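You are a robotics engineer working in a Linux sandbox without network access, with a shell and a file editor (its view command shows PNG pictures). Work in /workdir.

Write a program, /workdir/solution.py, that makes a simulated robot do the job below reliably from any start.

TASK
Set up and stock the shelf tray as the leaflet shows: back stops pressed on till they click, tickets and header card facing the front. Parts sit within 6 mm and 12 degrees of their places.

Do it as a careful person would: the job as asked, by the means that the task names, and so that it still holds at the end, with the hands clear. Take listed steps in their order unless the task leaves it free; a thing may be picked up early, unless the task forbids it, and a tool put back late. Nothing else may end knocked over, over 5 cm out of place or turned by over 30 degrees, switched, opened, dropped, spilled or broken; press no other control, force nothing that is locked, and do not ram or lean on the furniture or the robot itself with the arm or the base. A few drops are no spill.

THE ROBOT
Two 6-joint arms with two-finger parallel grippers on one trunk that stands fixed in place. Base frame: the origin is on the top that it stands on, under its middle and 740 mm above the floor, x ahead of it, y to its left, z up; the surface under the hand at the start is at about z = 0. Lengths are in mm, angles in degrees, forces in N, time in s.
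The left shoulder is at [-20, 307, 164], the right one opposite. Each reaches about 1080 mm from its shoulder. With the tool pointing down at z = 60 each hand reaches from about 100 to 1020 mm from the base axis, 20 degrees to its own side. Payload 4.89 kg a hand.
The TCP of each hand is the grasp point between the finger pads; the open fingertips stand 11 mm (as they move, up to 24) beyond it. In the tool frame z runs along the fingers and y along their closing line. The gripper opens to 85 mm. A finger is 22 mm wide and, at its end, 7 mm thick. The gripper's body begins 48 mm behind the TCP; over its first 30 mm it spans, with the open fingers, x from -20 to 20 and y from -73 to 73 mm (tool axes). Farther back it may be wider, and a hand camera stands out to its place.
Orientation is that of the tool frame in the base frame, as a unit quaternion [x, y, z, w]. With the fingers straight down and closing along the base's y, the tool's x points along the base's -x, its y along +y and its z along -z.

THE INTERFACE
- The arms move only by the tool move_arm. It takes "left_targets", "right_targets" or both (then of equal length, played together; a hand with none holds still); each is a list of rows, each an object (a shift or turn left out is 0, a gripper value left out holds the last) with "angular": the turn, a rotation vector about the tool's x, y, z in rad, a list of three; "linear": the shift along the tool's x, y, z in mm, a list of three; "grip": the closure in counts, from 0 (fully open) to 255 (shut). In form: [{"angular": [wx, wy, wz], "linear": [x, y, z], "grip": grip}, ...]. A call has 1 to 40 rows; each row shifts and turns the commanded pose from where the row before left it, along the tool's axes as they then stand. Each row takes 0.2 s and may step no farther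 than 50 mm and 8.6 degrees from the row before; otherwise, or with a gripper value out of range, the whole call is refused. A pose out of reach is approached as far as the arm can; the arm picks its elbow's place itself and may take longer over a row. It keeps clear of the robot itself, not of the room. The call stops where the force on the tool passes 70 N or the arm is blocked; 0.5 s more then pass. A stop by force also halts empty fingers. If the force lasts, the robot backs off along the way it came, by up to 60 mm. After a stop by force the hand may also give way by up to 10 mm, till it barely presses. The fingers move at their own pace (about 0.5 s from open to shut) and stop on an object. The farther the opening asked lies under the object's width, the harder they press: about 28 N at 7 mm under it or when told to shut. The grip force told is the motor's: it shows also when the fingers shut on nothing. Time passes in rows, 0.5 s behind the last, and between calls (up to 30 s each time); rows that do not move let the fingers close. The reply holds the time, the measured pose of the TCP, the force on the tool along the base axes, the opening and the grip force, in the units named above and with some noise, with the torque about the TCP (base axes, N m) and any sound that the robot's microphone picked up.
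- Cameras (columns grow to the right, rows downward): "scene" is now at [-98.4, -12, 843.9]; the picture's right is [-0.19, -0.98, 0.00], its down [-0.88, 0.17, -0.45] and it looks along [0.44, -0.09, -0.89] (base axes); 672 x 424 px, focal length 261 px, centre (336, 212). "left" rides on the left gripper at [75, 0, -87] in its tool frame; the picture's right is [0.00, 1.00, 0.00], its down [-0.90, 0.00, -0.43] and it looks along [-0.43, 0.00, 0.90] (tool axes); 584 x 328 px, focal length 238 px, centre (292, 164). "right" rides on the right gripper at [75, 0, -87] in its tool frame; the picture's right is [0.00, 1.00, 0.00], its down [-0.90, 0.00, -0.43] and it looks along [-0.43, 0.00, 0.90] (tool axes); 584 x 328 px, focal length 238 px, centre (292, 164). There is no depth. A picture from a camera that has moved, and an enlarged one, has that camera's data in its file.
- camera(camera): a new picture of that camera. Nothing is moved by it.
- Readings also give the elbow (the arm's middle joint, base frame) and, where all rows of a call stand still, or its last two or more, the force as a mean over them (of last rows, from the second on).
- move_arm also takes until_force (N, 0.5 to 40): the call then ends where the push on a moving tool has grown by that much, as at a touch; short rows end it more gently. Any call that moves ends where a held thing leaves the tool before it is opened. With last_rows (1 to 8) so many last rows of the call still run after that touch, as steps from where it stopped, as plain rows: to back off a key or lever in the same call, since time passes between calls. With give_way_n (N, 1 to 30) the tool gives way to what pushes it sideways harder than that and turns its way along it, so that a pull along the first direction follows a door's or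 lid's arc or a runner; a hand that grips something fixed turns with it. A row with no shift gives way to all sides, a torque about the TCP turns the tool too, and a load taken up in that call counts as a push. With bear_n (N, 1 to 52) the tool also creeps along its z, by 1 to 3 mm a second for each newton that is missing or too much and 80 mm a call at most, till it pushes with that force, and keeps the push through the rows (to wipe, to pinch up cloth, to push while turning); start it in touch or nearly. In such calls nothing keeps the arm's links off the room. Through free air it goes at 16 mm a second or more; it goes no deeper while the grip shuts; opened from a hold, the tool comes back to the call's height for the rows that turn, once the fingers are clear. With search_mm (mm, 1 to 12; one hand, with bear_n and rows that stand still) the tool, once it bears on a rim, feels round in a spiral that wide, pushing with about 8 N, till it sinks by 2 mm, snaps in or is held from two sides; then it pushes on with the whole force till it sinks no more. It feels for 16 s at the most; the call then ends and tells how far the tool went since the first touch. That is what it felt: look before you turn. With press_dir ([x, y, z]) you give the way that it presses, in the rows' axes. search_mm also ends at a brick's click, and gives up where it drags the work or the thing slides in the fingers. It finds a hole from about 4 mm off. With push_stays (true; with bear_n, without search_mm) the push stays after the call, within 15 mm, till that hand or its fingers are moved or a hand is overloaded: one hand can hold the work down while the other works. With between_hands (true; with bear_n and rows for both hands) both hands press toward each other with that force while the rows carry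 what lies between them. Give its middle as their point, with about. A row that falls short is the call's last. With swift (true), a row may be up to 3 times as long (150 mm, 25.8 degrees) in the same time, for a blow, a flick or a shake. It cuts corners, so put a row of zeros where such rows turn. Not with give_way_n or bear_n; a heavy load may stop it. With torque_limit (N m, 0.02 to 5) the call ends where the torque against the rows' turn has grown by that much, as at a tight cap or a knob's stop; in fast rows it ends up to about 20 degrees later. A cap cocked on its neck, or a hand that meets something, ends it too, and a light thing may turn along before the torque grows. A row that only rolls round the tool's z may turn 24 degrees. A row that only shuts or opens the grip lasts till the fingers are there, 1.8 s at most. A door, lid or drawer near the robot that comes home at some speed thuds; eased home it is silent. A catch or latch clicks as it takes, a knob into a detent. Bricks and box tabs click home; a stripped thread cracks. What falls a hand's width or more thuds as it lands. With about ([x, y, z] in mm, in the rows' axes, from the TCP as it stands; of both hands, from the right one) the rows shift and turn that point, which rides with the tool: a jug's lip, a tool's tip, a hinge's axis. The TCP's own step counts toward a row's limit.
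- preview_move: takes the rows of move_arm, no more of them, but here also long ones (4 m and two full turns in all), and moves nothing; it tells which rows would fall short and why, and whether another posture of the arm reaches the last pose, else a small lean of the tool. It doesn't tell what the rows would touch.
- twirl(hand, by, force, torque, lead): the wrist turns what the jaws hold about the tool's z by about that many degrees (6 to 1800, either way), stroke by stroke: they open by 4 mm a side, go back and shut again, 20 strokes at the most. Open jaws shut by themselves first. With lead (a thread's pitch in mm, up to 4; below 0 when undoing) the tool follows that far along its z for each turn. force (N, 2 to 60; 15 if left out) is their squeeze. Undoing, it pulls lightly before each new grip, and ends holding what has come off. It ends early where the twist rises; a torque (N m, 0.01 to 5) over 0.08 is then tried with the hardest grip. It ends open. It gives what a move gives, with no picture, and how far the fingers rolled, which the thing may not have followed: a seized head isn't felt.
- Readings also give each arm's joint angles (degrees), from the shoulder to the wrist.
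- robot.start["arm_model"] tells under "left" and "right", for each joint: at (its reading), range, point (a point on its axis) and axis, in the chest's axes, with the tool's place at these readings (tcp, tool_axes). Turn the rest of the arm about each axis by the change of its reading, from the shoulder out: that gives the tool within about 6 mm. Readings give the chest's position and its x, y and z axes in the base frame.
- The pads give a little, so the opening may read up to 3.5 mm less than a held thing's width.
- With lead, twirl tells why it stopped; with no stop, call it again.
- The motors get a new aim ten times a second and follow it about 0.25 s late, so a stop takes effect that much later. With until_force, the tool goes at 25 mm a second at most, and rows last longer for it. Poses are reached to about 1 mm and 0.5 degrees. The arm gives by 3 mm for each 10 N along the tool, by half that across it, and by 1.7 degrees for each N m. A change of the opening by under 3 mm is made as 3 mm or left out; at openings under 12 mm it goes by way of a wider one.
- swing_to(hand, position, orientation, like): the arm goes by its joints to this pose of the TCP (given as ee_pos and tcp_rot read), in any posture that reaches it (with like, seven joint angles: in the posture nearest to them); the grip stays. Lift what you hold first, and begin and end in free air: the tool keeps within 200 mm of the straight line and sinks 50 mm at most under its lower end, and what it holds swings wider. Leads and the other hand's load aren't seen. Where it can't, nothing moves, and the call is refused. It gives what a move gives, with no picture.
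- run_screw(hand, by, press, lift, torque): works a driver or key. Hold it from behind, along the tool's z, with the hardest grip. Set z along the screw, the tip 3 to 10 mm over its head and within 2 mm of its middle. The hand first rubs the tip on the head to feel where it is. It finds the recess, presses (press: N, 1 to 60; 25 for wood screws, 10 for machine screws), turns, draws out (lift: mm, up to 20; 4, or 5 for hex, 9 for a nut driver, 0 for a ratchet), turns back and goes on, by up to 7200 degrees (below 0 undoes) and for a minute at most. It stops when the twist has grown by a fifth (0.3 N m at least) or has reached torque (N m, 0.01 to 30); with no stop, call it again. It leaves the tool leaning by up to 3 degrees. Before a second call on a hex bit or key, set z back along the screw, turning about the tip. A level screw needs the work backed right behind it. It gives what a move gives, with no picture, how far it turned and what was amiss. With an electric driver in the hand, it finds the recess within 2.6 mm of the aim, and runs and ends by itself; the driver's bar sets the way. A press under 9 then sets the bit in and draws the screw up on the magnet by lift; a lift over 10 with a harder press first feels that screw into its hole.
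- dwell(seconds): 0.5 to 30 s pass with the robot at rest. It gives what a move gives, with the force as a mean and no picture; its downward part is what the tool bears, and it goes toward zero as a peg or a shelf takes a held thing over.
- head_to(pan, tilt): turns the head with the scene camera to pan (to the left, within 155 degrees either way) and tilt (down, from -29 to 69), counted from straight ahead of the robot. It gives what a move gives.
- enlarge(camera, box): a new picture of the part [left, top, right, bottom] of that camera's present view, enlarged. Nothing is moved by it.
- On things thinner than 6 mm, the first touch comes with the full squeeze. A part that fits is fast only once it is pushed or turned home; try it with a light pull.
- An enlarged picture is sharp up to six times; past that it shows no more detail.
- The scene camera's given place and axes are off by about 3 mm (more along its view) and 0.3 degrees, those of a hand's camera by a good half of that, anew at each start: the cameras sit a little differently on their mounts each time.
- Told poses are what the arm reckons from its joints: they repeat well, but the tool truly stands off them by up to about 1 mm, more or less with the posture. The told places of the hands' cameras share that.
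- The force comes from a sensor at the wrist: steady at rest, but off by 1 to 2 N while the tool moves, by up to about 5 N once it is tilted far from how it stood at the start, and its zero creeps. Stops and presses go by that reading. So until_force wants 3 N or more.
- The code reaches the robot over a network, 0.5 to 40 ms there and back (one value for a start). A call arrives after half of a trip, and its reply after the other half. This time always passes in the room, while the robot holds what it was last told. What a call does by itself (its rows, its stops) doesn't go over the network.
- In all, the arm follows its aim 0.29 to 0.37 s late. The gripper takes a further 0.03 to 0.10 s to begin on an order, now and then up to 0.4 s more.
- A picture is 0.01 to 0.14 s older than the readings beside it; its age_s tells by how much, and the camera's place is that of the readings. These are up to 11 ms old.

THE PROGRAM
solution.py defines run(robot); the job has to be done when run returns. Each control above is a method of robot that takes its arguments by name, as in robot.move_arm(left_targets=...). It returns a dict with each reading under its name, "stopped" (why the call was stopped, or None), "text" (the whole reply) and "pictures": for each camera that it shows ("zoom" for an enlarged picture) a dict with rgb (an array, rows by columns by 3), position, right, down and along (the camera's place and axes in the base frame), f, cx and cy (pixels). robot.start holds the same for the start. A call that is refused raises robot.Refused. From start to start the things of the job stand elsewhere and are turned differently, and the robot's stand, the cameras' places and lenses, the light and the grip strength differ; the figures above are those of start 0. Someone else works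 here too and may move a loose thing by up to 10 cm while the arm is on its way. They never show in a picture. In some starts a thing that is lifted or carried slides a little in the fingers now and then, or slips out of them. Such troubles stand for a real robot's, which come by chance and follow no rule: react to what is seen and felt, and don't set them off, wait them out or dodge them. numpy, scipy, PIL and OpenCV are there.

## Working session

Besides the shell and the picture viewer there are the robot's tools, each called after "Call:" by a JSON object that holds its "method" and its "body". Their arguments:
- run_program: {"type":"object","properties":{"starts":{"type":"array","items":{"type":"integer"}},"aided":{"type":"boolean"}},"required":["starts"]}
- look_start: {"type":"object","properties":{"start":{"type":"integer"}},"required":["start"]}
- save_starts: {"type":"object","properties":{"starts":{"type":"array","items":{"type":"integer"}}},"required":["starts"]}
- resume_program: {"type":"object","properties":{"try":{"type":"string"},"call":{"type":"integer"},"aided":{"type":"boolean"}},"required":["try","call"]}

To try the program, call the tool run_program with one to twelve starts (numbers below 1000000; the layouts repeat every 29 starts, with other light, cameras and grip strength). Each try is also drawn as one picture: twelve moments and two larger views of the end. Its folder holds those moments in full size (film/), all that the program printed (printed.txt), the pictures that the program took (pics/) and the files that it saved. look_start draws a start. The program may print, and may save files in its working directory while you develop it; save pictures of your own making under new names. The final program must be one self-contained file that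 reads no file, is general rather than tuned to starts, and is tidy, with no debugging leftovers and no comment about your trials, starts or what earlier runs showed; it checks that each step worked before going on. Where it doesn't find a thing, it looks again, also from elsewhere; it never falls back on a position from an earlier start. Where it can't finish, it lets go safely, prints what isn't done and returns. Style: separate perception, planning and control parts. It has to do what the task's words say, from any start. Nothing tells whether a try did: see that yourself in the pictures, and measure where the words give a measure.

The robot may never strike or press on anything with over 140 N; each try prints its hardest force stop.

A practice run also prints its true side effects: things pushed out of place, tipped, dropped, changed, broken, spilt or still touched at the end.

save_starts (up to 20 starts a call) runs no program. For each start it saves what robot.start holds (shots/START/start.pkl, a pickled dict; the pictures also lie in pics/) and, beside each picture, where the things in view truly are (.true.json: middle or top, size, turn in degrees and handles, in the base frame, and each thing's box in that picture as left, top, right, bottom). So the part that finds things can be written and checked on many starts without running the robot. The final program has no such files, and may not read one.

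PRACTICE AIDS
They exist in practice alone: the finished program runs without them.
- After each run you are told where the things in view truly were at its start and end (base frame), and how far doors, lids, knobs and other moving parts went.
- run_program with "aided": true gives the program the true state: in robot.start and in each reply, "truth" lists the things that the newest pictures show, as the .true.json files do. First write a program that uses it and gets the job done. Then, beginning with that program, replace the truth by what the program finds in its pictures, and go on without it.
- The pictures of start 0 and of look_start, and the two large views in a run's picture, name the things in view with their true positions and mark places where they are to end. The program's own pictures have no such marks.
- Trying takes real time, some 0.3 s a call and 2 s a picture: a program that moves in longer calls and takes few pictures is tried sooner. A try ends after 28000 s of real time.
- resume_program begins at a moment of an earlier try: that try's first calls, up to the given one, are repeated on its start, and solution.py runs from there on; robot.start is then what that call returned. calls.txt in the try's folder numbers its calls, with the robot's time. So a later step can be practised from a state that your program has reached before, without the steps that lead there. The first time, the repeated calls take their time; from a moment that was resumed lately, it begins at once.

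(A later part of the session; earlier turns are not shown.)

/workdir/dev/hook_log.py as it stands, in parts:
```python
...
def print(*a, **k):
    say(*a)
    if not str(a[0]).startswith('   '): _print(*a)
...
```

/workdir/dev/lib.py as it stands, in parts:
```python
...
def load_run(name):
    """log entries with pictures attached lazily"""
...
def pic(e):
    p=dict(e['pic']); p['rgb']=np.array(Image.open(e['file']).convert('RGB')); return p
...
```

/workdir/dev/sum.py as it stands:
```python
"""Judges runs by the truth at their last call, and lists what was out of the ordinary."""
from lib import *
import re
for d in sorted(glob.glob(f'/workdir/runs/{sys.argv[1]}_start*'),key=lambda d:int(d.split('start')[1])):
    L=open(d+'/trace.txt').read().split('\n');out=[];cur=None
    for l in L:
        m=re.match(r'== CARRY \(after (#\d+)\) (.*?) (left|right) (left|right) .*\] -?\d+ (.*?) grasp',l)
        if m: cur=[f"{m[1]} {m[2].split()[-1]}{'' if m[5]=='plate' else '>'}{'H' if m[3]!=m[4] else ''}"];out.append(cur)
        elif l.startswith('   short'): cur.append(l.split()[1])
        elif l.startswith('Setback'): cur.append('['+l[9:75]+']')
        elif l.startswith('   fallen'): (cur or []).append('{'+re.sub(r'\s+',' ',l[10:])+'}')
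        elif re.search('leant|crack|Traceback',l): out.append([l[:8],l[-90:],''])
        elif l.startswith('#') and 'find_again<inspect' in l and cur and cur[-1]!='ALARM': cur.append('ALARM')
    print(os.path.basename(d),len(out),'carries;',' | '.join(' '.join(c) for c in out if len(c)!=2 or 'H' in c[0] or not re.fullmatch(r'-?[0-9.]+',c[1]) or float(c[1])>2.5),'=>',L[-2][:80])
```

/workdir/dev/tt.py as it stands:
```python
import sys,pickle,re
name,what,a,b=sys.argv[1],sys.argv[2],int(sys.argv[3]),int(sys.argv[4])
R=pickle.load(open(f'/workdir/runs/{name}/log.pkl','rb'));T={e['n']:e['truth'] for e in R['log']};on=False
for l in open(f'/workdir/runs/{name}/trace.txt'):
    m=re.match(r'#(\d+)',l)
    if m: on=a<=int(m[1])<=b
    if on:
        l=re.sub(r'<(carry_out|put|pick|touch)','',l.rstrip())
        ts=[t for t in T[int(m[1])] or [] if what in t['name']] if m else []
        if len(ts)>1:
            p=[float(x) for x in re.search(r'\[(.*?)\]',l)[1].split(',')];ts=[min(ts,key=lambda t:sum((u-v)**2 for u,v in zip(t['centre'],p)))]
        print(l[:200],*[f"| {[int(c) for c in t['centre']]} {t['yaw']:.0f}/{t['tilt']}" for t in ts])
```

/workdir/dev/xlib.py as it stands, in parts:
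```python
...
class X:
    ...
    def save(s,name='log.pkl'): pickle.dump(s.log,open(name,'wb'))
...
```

```bash
cd /workdir/runs/028_start10; ls film; python3 - <<'E'
import sys; sys.path.insert(0,'/workdir/dev')
from lib import *
R=load_run('028_start10');E=[e for e in R['pics'] if 186<=e['n']<=232];print([(e['n'],e['tag'][:30]) for e in E])
S=[e for e in E if 'take_aim' in e['tag']][:1]+[e for e in E if 'pin_down' in e['tag']][:3]
ims=[cv2.resize(pic(e)['rgb'],(584,328)) for e in S]
Image.fromarray(np.vstack([np.hstack(ims[:2]),np.hstack(ims[2:4])])).save('/tmp/t.png')
E
```

```text
00_0s.png
01_31s.png
02_68s.png
03_87s.png
04_152s.png
05_193s.png
06_268s.png
07_344s.png
08_430s.png
09_510s.png
10_636s.png
11_757s.png
[(187, 'take<size_up<pick<carry_out'), (188, 'take<size_up<pick<carry_out'), (193, 'take<take_aim<put<carry_out'), (204, 'take<size_up<pick<carry_out'), (205, 'take<size_up<pick<carry_out'), (211, 'take<take_aim<put<carry_out'), (217, 'take<look_from<inspect'), (219, 'take<look_from<inspect'), (221, 'take<look_from<look_at<look_ro'), (223, 'take<look_from<look_at<look_ro'), (225, 'take<look_from<look_at<look_ro'), (226, 'take<look_round<find_again<ins'), (228, 'take<look_from<look_at<pin_dow'), (230, 'take<look_from<look_at<pin_dow'), (232, 'take<look_from<look_at<pin_dow')]
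```

View /tmp/t.png

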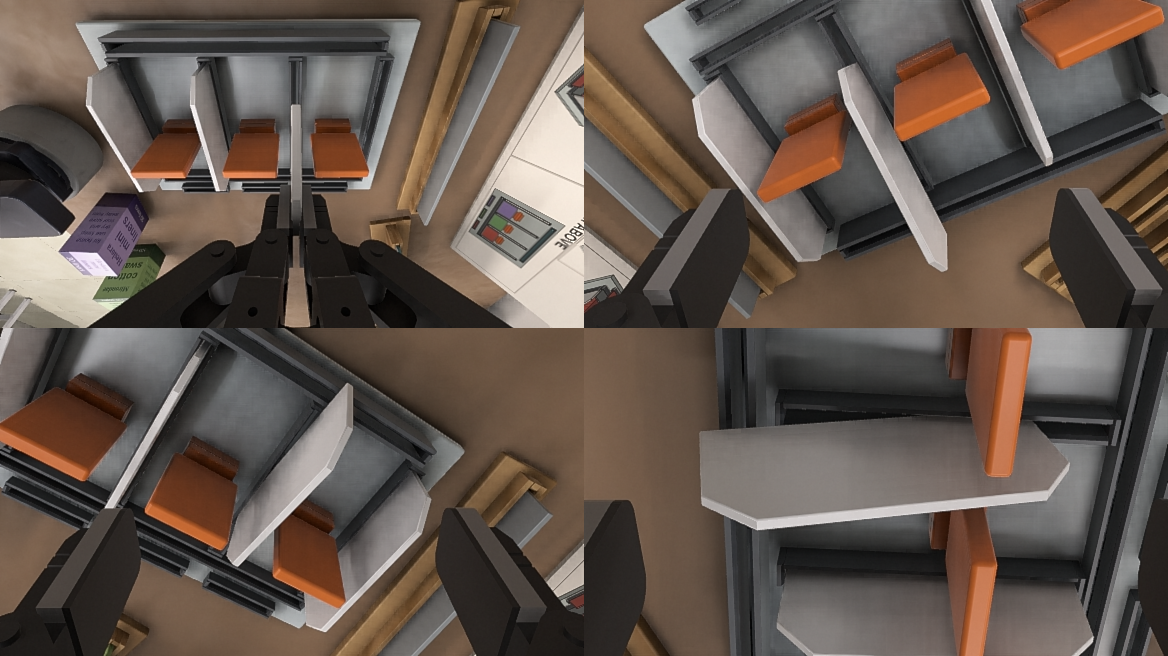

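```bash
cd /workdir/dev; grep -A70 "CARRY (after #178" ../runs/028_start8/trace.txt | grep -E "CARRY|short|take_hold|feel<hand_over|fit inspect|leant" | cut -c1-170 | head -24; python3 tt.py 028_start8 "lane divider" 183 200 | grep "^#" | sed -E 's/ F\[.*g([0-9.]+)\/[0-9.]+/ g\1/' | cut -c1-140;  python3 sum.py 028 | grep start15 | cut -c1100-2400
```

```text
== CARRY (after #178) divider left right cost 20.6 from [395. 322.   2.] to [367.9 144.   39.5] 60 plate grasp [-30. -19.   0.] [0. 1. 0.] 55.0
#185 t548 l set_gap<take_hold<grip<pick<carry_out [422.5, 331.5, 21.0] F[0.3, 0.3, 0.5] T[-0.04, 0.09, 0.02] g54.7/17.3  
#189 t565 r feel<hand_over<carry_out [365.6, 130.2, 318.3] F[-2.1, -1.0, -1.2] T[0.24, -0.18, -0.17] g16.8/0.1  
#190 t566 r set_gap<take_hold<hand_over<carry_out [365.6, 130.1, 318.4] F[-2.1, -0.9, -1.4] T[0.26, -0.18, -0.19] g4.1/26.0  
   short 13.5 [0.1 0.3] [-0.  -0.3 -0.1]
   short 1.6 [ 0.5 -0. ] [ 0.  -0.2 -0.1]
   short 11.3 [ 0.5 -0.2] [ 0.2 -0.7  0.1]
   short 10.2 [-0.2 -0.7] [0.2 0.1 0.1]
   short 11.3 [ 0.6 -0. ] [ 0.1 -0.6  0.2]
   short 11.3 [ 1.2 -0.2] [-0.  -0.6 -0.3]
   short 11.8 [ 1.1 -0.3] [ 0.4 -0.   0.2]
   short -0.3 [-0.1  0.2] [-0.3 -0.   0.2]
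   fit inspect divider [303.2 180.7  39.5] -120.02 moved [0.6 0.4] 0.1 sup 0.40 508 [0.28 0.37 0.36]
   fit inspect divider [239.1 217.7  39.5] -120.25 moved [0.7 0.5] -0.2 sup 0.40 508 [0.29 0.38 0.34]
   fit inspect divider [173.  252.   39.5] -120.18 moved [4.2 0.2] -0.1 sup 0.30 421 [0.37 0.53 0.36]
#183 t546 l feel<grip [422.9, 331.5, 17.5] g67.6 TOUCH13 | [392, 324, 2] 16/90
#184 t546 l grip [422.5, 331.5, 20.9] g67.6 | [392, 324, 2] 16/90
#185 t548 l set_gap<take_hold<grip [422.5, 331.5, 21.0] g54.7 | [392, 323, 2] 16/90
#186 t550 l move_by [422.1, 331.5, 50.8] g54.7 | [392, 323, 32] 16/90
#187 t553 l travel<hand_over [410.0, 163.2, 313.4] g54.7 | [379, 150, 299] 0/45
#188 t559 r travel<hand_over [364.8, 45.3, 403.0] g16.8 | [379, 151, 299] 0/45
#189 t565 r feel<hand_over [365.6, 130.2, 318.3] g16.8 | [379, 151, 299] 0/45
#190 t566 r set_gap<take_hold<hand_over [365.6, 130.1, 318.4] g4.1 | [379, 151, 299] 0/45
#191 t567 l set_gap<let_go<hand_over [410.1, 163.3, 313.3] g61.2 | [379, 151, 299] 0/45
#192 t569 l hand_over [409.4, 247.9, 398.8] g61.2 | [379, 151, 299] 0/45
#193 t572 l travel [355.6, 285.5, 686.1] g61.2 | [379, 151, 299] 0/45
#194 t577 r travel [374.5, 155.8, 155.5] g4.1 | [369, 145, 127] -120/0
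#196 t580 r feel<lower [373.2, 157.9, 90.0] g4.1 | [367, 147, 62] -120/0
#197 t584 r feel<lower [372.8, 157.9, 80.1] g4.1 TOUCH15 | [367, 147, 52] -120/0
#198 t586 r move_by<feel_slide<lower [372.7, 157.8, 97.7] g4.1 | [367, 147, 69] -120/0
#199 t587 r feel<feel_slide<lower [376.7, 155.7, 94.2] g4.1 | [371, 145, 66] -120/0
#200 t592 r feel<feel_slide<lower [377.2, 155.8, 80.2] g4.1 TOUCH22 | [371, 145, 52] -120/0
 up [ 0.01 -0.06 1. ] head 8 None sup 0.39} | #565 ticket 6.8 -4.5 6.9 5.8 9.0 8.8 1.0 | #597 ticket 2.3 {purple ticket 3 [ 210.7 -150.3 21.5] up [-0.08 0.89 0.46] head 4 None sup 0.19} | #634 ticket> 2.7 {purple ticket 3 [233.4 68.9 2. ] up [-0.02 -1. -0. ] head -1 None sup 0.51} | #707 ticket 8.3 0.6 7.6 7.8 0.1 | #752 card 23.9 -4.8 25.8 25.4 25.2 19.8 25.3 19.8 24.7 19.1 25.5 -5.4 24.4 23.7 20.5 24.0 19.7 24.0 16.9 25.9 16.4 26.5 14.5 24.0 23.7 [the header card didn't go into its place.] | #835 card> 36.5 -3.9 41.2 40.1 40.0 38.0 37.2 36.3 36.2 36.0 35.9 -5.3 41.3 39.1 38.9 38.3 37.8 35.7 15.7 {header card 3 [ 469. -364.8 89.3] up [ 0.03 -0.14 0.99] head -80 None sup 0.18} => Not in place: header card
```

```bash
cd /workdir/dev; wc -l src/*; ls runs 2>/dev/null | tail -8; ls /workdir /workdir/runs | tail -30
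```

```text
   178 src/a_geometry.py
   116 src/b_kit.py
    99 src/b_world.py
   148 src/c_body.py
   342 src/d_look.py
   159 src/e_fit.py
    73 src/e_stock.py
   124 src/e_track.py
   135 src/f_grasp.py
   380 src/f_plan.py
   172 src/g_control.py
   393 src/h_job.py
  2319 total
020_start1
020_start13
020_start2
020_start22
020_start4
020_start6
021_start1
021_start11
021_start13
021_start22
021_start7
021_start9
022_start12
022_start13
023_start12
024_start0
024_start16
024_start27
024_start3
024_start5
024_start7
025_start0
026_start8
027_start12
028_start0
028_start10
028_start12
028_start15
028_start27
028_start8
```

```bash
cd /workdir/dev; cat src/h_job.py
```

```text
# =====================================================================================
# THE JOB
# =====================================================================================

class Rig:
    """The arms and cameras in the room: gets about and keeps the world up to date."""

    def __init__(self, robot):
        readings = dict(robot.start)
        self.arms = {side: Arm(robot, side, readings) for side in SIDES}
        self.cameras = Cameras(robot, self.arms)
        self.world, self.barred = None, []
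        self.sightings = {}     # the plate's pose as each hand sees it

    def planner(self):
        return Planner(self.world, {side: arm.posture for side, arm in self.arms.items()}, self.barred)

    def follow(self, arm, legs, gap=None):
        """Goes along a route; an end that the arm doesn't get to is not tried again."""
        hold = arm.hold
        try:
            arm.follow(legs, gap)
        except Setback:
            if legs and arm.hold is hold:
                self.barred.append((arm.side, legs[-1][-1]))
            raise

    def travel(self, side, tool, rests=None, gap=None):
        """Brings a hand to a pose, and first the other arm to one of the rests, or to any that leaves room."""
        arm, idle, planner = self.arms[side], self.arms[other(side)], self.planner()
        goal = Posture.reaching(side, tool)
        rests = (rests or planner.rests_beside([goal], arm.hand) or [idle.posture]) if goal else []
        for rest in sorted(rests, key=lambda rest: abs(rest.joints[0] - idle.posture.joints[0])):
            there = np.abs(rest.joints - idle.posture.joints).max() < 3
            aside = [] if there else planner.route(idle.posture, rest, idle.hand, arm.posture, arm.hand)
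            legs = None if aside is None else planner.route(arm.posture, goal, arm.hand, rest, idle.hand)
            if legs is not None:
                self.follow(idle, aside)
                self.follow(arm, legs, gap)
                return
        self.barred.append((side, tool))
        raise Setback(f"there is no way for the {side} arm")

    def look_from(self, side, point, height, turns, around=None):
        """Pictures of a point by a hand's camera, with the hand turned in these ways as far as it can be."""
        arm, planner, views = self.arms[side], self.planner(), []
        postures = filter(None, (planner.outlook(side, point, height, degrees) for degrees in turns))
        now = arm.posture.joints[5]
        for posture in sorted(postures, key=lambda posture: -posture.joints[5] * now):
            with contextlib.suppress(Setback):
                self.travel(side, posture.tool, gap=None if arm.hold else OPEN)
                views.append(self.cameras.take(side, around))
        return views

    def look_at(self, point, height, turns, around=None):
        """The same by the nearer free hand, and by the other one if that gets less than half of the pictures."""
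        views = []
        for side in sorted(SIDES, key=lambda side: (bool(self.arms[side].hold), np.linalg.norm(base_of(side) - point))):
            if 2 * len(views) < len(turns):
                views += self.look_from(side, point, height, turns, around)
        return views

    def scene_views(self):
        tiles = [Boxes.spanning((x - 220, x + 220, y - 250, y + 250, 0, 0)) for x in (150, 550) for y in (-450, 0, 450)]
        return [self.cameras.take("scene")] + [self.cameras.take("scene", tile.corners()) for tile in tiles]

    def survey(self):
        """Looks from on high without panning a shoulder, then from nearer by, and finds all things."""
        views = []
        for side, arm in self.arms.items():
            arm.move_by(80 * Z)
            for roll in sorted((-120, 0, 120), key=lambda roll: -roll * arm.posture.joints[5]):
                arm.follow([[p.tool for p in swing(arm.posture, upright(side, arm.posture.joints[0], roll))]])
                views.append(self.cameras.take(side))
        views = self.scene_views() + views
        self.world = World(table_spans(views))
        take_stock(views, self.world)
        for side in SIDES:
            outward = 1 if side == "left" else -1
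            middle = self.world.table[1].mean()
            for x, y, turns in ((430, 120, (0,)), (400, 400, (0,)), (180, 300, (180,))):
                views += self.look_from(side, (x, middle + outward * y), 400, turns)
        self.world = World(table_spans(views))
        take_stock(views, self.world)
        self.hunt(views)

    def hunt(self, views):
        """Looks from ever new places for what is missing on the table."""
        (near, _), (right, left) = self.world.table
        places = [(x, y, 0) for y in np.linspace(right + 250, left - 250, 4) for x in (near + 180, 500)]
        for place, degrees in zip(places + places, itertools.cycle((90, 270, 180))):
            if all(thing.kind is STOCK_BOX for thing in self.world.missing):
                return
            views += self.look_at(place, 300, [degrees])
            take_stock(views, self.world)

    def calibrate(self, side):
        """Learns how a hand's camera sits, from pictures of the plate with the hand turned."""
        plate = self.world.plate
        views = self.look_from(side, plate.position, 230, (0, 180)) + self.look_from(side, plate.position, 130, (90, 270))
        result = calibrate(views, plate.pose, self.world.obstacles(plate))
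        if result:
            self.cameras.lenses[side].error, self.sightings[side] = result
            self.world.move(plate, self.sightings[side])

    def measure(self, views, thing, reach):
        """Brings a thing's pose up to date; tells whether the views bear it out."""
        fit = refine(views, self.world, thing, reach)
        if fit.support > 0.3:
            self.world.move(thing, fit.pose)
        return fit.support > 0.3

    def measure_round(self, views, part, distance):
        """Measures what stands on the table round a part, and looks for what has gone from there."""
        for thing in self.world.things:
            if (thing is not part and not thing.carrier and thing.kind is not LEAFLET
                    and thing.boxes.distance(part.position[None])[0] < distance and not self.measure(views, thing, 6)):
                seen = presence(views, self.world, thing)
                if seen.share < 0 and seen.looks > 0.3:
                    self.world.lose(thing)

    def look_round(self, point):
        """Pictures of the table round a point, from all sides."""
        area = Boxes.spanning(centred(450, 450, 0)).at(shift(*point[:2]))
        return self.look_at(point, 220, (0, 120, 240)), self.cameras.take("scene", area.corners())

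    def find_again(self, thing):
        """Looks for a thing round the place where it last was, then all over the table."""
        world = self.world
        world.lose(thing)
        near, far = self.look_round(thing.position)
        if thing.kind in PARTS:
            self.measure_round(near, thing, 160)
            self.pin_down(near + [far], thing)
        take_stock(near + [far], world)
        self.hunt(near + [far])

    def pin_down(self, views, part):
        """Looks closely at the places where a lost part may be."""
        for pose in likely_poses(views, self.world, part)[:3]:
            close = self.look_at(pose[:3, 3], 170, (60, 180, 300), part.kind.shape.boxes.grown(20).at(pose).corners())
            spot, support = fit_fallen(close, self.world, part, pose)
            if support > 0.35:
                vars(part).update(vars(spot), found=True, doubtful=part.kind in PRINTS)
                return
        part.carrier, part.slot, part.doubtful = None, None, part.kind in PRINTS

    def read_print(self, part):
        """Looks at a part from one side after the other, till its print tells which way round it is."""
        facing, views, votes = heading(part.pose), [], 0
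        for turned, back in ((90, 90), (-90, 90), (90, 0), (-90, 0), (45, 60), (-135, 60)):
            point = part.position - apply(turn(Z, facing + turned), back * X)
            new = self.look_at(point, 110 + 2 * part.position[2], [facing + turned], part.boxes.grown(15).corners())
            if new and self.measure(views + new, part, 7):
                views += new
                votes = orient_by_print(views, self.world, part)
            if votes >= (2 if part.kind.has_front else 1):
                break
        if not views:
            self.find_again(part)
        part.doubtful = not views or not votes and part.kind.has_front and not part.slot


# Where a part is tried in its slot, along and across, from where that seems to be.
TRIALS = sorted(itertools.product(both_signs((0, 1.8, 3.6, 5.4)), both_signs((0, 1.8, 3.6))),
                key=lambda offset: np.hypot(offset[0], 1.4 * offset[1]))[:21] + [(0, 0)]


class Job(Rig):
    """Carries the parts to their places, step by step."""

    def size_up(self, carry):
        """From over the part, measures it and its neighbours, and sees that the hand can still come down."""
        part, pick, world = carry.part, carry.pick, self.world
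        self.measure_round([self.cameras.take(pick.side)], part, 110)
        views = [self.cameras.take(pick.side, part.boxes.grown(18).corners())]
        seen = part.found and self.measure(views, part, 7) and presence(views, world, part)
        if not seen or seen.share < 0.2 and seen.looks > 0.05:
            self.retry(pick, part if part.found else part.carrier)
            raise Setback(f"the {part.name} wasn't where it had been")
        if not self.planner().approach(pick.side, part, pick.grasp):
            raise Setback(f"there is no room for the fingers at the {part.name}")

    def retry(self, reach, thing):
        """Finds a thing again after a failure; if it was where it was thought to be, that reach is at fault."""
        before = thing.position
        self.find_again(thing)
        if np.linalg.norm(thing.position - before) < 3:
            self.barred.append((reach.side, reach.tool))

    def pick(self, carry):
        arm, part, grasp, way = self.arms[carry.pick.side], carry.part, carry.pick.grasp, carry.pick.way
        self.travel(arm.side, along(way, 90) @ carry.pick.tool, carry.pick.rests, grasp.opening)
        self.size_up(carry)
        try:
            self.grip(arm, part, grasp, way)
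        except Setback:
            arm.set_gap(grasp.opening)
            arm.move_by(60 * way, 8)
            self.retry(carry.pick, part)
            raise
        arm.move_by(30 * way_out(arm.aim), 8)

    def grip(self, arm, part, grasp, way):
        """Feels its way down to a part and shuts the fingers. For a low grasp, it first feels for the ground."""
        tool = part.pose @ grasp.tool
        growth = (fingertip(grasp.width) - fingertip(grasp.opening)) * -(tool[:3, 2] @ way)
        if arm.feel(along(way, growth + 8 if grasp.low else 0) @ tool, way, 6):
            raise Setback(f"the fingers met something beside the {part.name}")
        if grasp.low:
            touched = arm.feel(along(way, -growth - 3) @ tool, way, 4, 1.5)
            arm.go(along(way, growth + 0.6) @ arm.aim if touched else tool)
        arm.take_hold(part, grasp)

    def hand_over(self, carry):
        giver, taker, part, grasp = self.arms[carry.pick.side], self.arms[carry.put.side], carry.part, carry.put.grasp
        self.travel(giver.side, carry.meeting @ inverse(giver.hold.pose))
        tool = part.pose @ grasp.tool
        self.travel(taker.side, tool @ shift(z=-120), [giver.posture], grasp.opening)
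        try:
            if taker.feel(tool, -tool[:3, 2], 6):
                raise Setback(f"the fingers met something beside the {part.name}")
            taker.take_hold(part, grasp)
        except Setback:
            self.barred.append((taker.side, tool))
            taker.set_gap(grasp.opening)
            taker.go(tool @ shift(z=-120))
            raise
        giver.let_go()
        giver.go(giver.aim @ shift(z=-120))

    def touch(self, arm, pose, above, force):
        """Lowers the held part to a pose from this far above it; tells how far short of it it ends."""
        tool = pose @ inverse(arm.hold.pose)
        height = (arm.aim - tool)[2, 3]
        if height < above + 3:
            arm.move_by((above + 4 - height) * Z, 8)
        if not arm.feel(shift(z=above) @ tool, Z, 6):
            arm.aim = arm.tool
            arm.feel(shift(z=-3 - 0.3 * force) @ tool, Z, force, 1.2)
        return (arm.tool - tool)[2, 3]

    def feel_slide(self, arm, spot, most):
        """Sets the part on its slot's rim. That tells how far it has slid in the fingers, and levels a long one."""
        force = 18 if arm.hold.part.kind.shape.size[0] > 100 else 5
        slid = self.touch(arm, spot.pose @ shift(0, -4.5, spot.slot.rim), most + 2, force)
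        arm.hold.pose = arm.hold.pose @ shift(z=-max(slid, 0))

    def lower(self, arm, spot):
        """Feels the held part down onto its spot, firmly enough for a slot's lead-in to guide it."""
        part, rim = arm.hold.part, spot.slot.rim if spot.slot else 0
        near, force = (rim / 2, 10) if rim else (9 if spot.carrier else 25, 5)
        short = self.touch(arm, spot.pose, rim + 12, force)
        for count, offset in enumerate(TRIALS):
            if short < near:
                return
            if rim and count in (0, 9):
                self.feel_slide(arm, spot, short)
            short = self.touch(arm, spot.pose @ shift(*offset), max(rim, short) + 3, force)
        # Without a rim, a part that ends a little short wherever it is tried has slid in the fingers.
        if short >= (near if rim else max(near, 15)):
            part.doubtful = True
            arm.move_by(60 * Z, 10)
            raise Setback(f"the {part.name} didn't go into its place")

    def press(self, arm):
        """Pushes straight down on a back stop; tells whether it has clicked."""
        if not arm.clicked:
            arm.feel(shift(z=-14) @ arm.aim, Z, 36, 1.0)
            arm.play([arm.aim])
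        return arm.clicked

    def press_on_top(self, arm, part):
        """The same with the shut fingertips."""
        top = shift(*apply(part.pose, part.kind.height / 2 * Z)) @ turn(Z, heading(arm.aim) + 90) @ DOWN
        self.travel(arm.side, shift(z=fingertip(0) + 25) @ top, gap=0)
        arm.feel(shift(z=fingertip(0) - 4) @ top, Z, 5, 1.5)
        self.press(arm)
        arm.move_by(80 * Z, 15)

    def take_aim(self, carry):
        """From over a slot, measures where it is. A hand's load hides much, so its earlier sighting counts for more."""
        side, spot, carrier = carry.put.side, carry.spot, carry.spot.carrier
        seat, sighting = inverse(carrier.pose) @ spot.pose, self.sightings.get(side, frame())
        if not self.measure([self.cameras.take(side)], carrier, 5):
            self.retry(carry.put, carrier)
            raise Setback(f"the {carrier.name} wasn't where it had been")
        if max(difference(sighting, carrier.pose)) < 3.5:
            self.world.move(carrier, between(sighting, carrier.pose, 0.3))
        spot.pose = carrier.pose @ seat

    def put(self, carry):
        arm, part, spot = self.arms[carry.put.side], carry.part, carry.spot
        over = shift(z=TRAVEL_HEIGHT + 2 - arm.hand.at(carry.put.tool).corners()[..., 2].min())
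        self.travel(arm.side, over @ carry.put.tool, carry.put.rests)
        if spot.carrier:
            self.take_aim(carry)
        arm.clicked = False
        self.lower(arm, spot)
        snaps = part.kind is STOP and spot.carrier
        if snaps:
            self.press(arm)
        arm.let_go()
        vars(part).update(vars(spot), found=True, doubtful=part.doubtful or part.kind.has_front)
        arm.move_by(80 * Z, 15)
        if snaps and not arm.clicked:
            self.press_on_top(arm, part)
        if snaps and not arm.clicked:
            part.carrier, part.slot, part.found = None, None, False
            raise Setback(f"the {part.name} didn't click")

    def carry_out(self, carry):
        if not carry.part.hold:
            self.pick(carry)
        if carry.meeting is not None:
            self.hand_over(carry)
        self.put(carry)

    def inspect(self, slots):
        """Looks at the parts in these slots with each hand, from front and back; tells whether all is well."""
        world, plate, views = self.world, self.world.plate, []
        for side, turns in zip(SIDES, ((50, 230), (130, 310))):
            own = self.look_from(side, plate.position, 200, heading(plate.pose) + np.array(turns))
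            if self.measure(own, plate, 4):
                self.sightings[side] = plate.pose
            views += own
        for part in [part for part in world.riders(plate) if part.slot in slots]:
            fit = refine(views, world, part, 4)
            if fit.count > 40 and (fit.support < 0.25 or difference(fit.pose, plate.pose @ part.slot.seat)[0] > 4):
                self.find_again(part)
        return not world.open_slots(slots)

    def prepare(self, kind):
        """Finds what is lost, and looks at the parts of this kind that are in doubt."""
        for thing in self.world.missing:
            if not thing.found and thing.position.any() and thing.kind is not STOCK_BOX:
                self.find_again(thing)
        for part in self.world.things:
            if part.kind is kind and part.doubtful and kind in PRINTS:
                self.read_print(part)
            elif part.kind is kind:
                part.doubtful = False

    def do_step(self, slots):
        """Fills the slots of one step of the leaflet; tells whether that has worked."""
        for _ in range(8 + 4 * len(slots)):
            try:
                self.prepare(slots[0].kind)
                empty = self.world.open_slots(slots)
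                if not empty:
                    if self.inspect(slots):
                        return True
                    continue
                carry = self.world.plate.found and self.planner().next_carry(empty)
                if carry:
                    self.carry_out(carry)
                elif self.barred:
                    self.barred.clear()
                else:
                    break
            except Setback as setback:
                print(f"Setback: {setback}.")
        return False

    def let_go_safely(self):
        for arm in self.arms.values():
            with contextlib.suppress(Setback):
                carry = arm.hold and self.planner().set_down(arm.hold.part)
                if carry:
                    self.put(carry)
            with contextlib.suppress(Setback):
                if arm.hold:
                    arm.feel(shift(z=-arm.aim[2, 3]) @ arm.aim, Z, 5)
                    arm.let_go()
                    arm.move_by(100 * Z)

    def run(self):
        self.survey()
        for side in SIDES if self.world.plate.found else ():
            self.calibrate(side)
        steps = [list(slots) for _, slots in itertools.groupby(PLATE.slots, lambda slot: slot.kind)]
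        unsecured = [slot for slot in PLATE.slots if slot.kind in (CARTON, TICKET, HEADER)]
        if all(self.do_step(slots) for slots in steps) and not self.inspect(unsecured):
            all(self.do_step(slots) for slots in steps if self.world.open_slots(slots))
        self.let_go_safely()
        undone = [Thing(slot.kind, slot.colour).name for slot in self.world.open_slots(PLATE.slots)]
        print("Not in place: " + ", ".join(undone) if undone else "The tray is set up and stocked.")


def run(robot):
    Job(robot).run()
```

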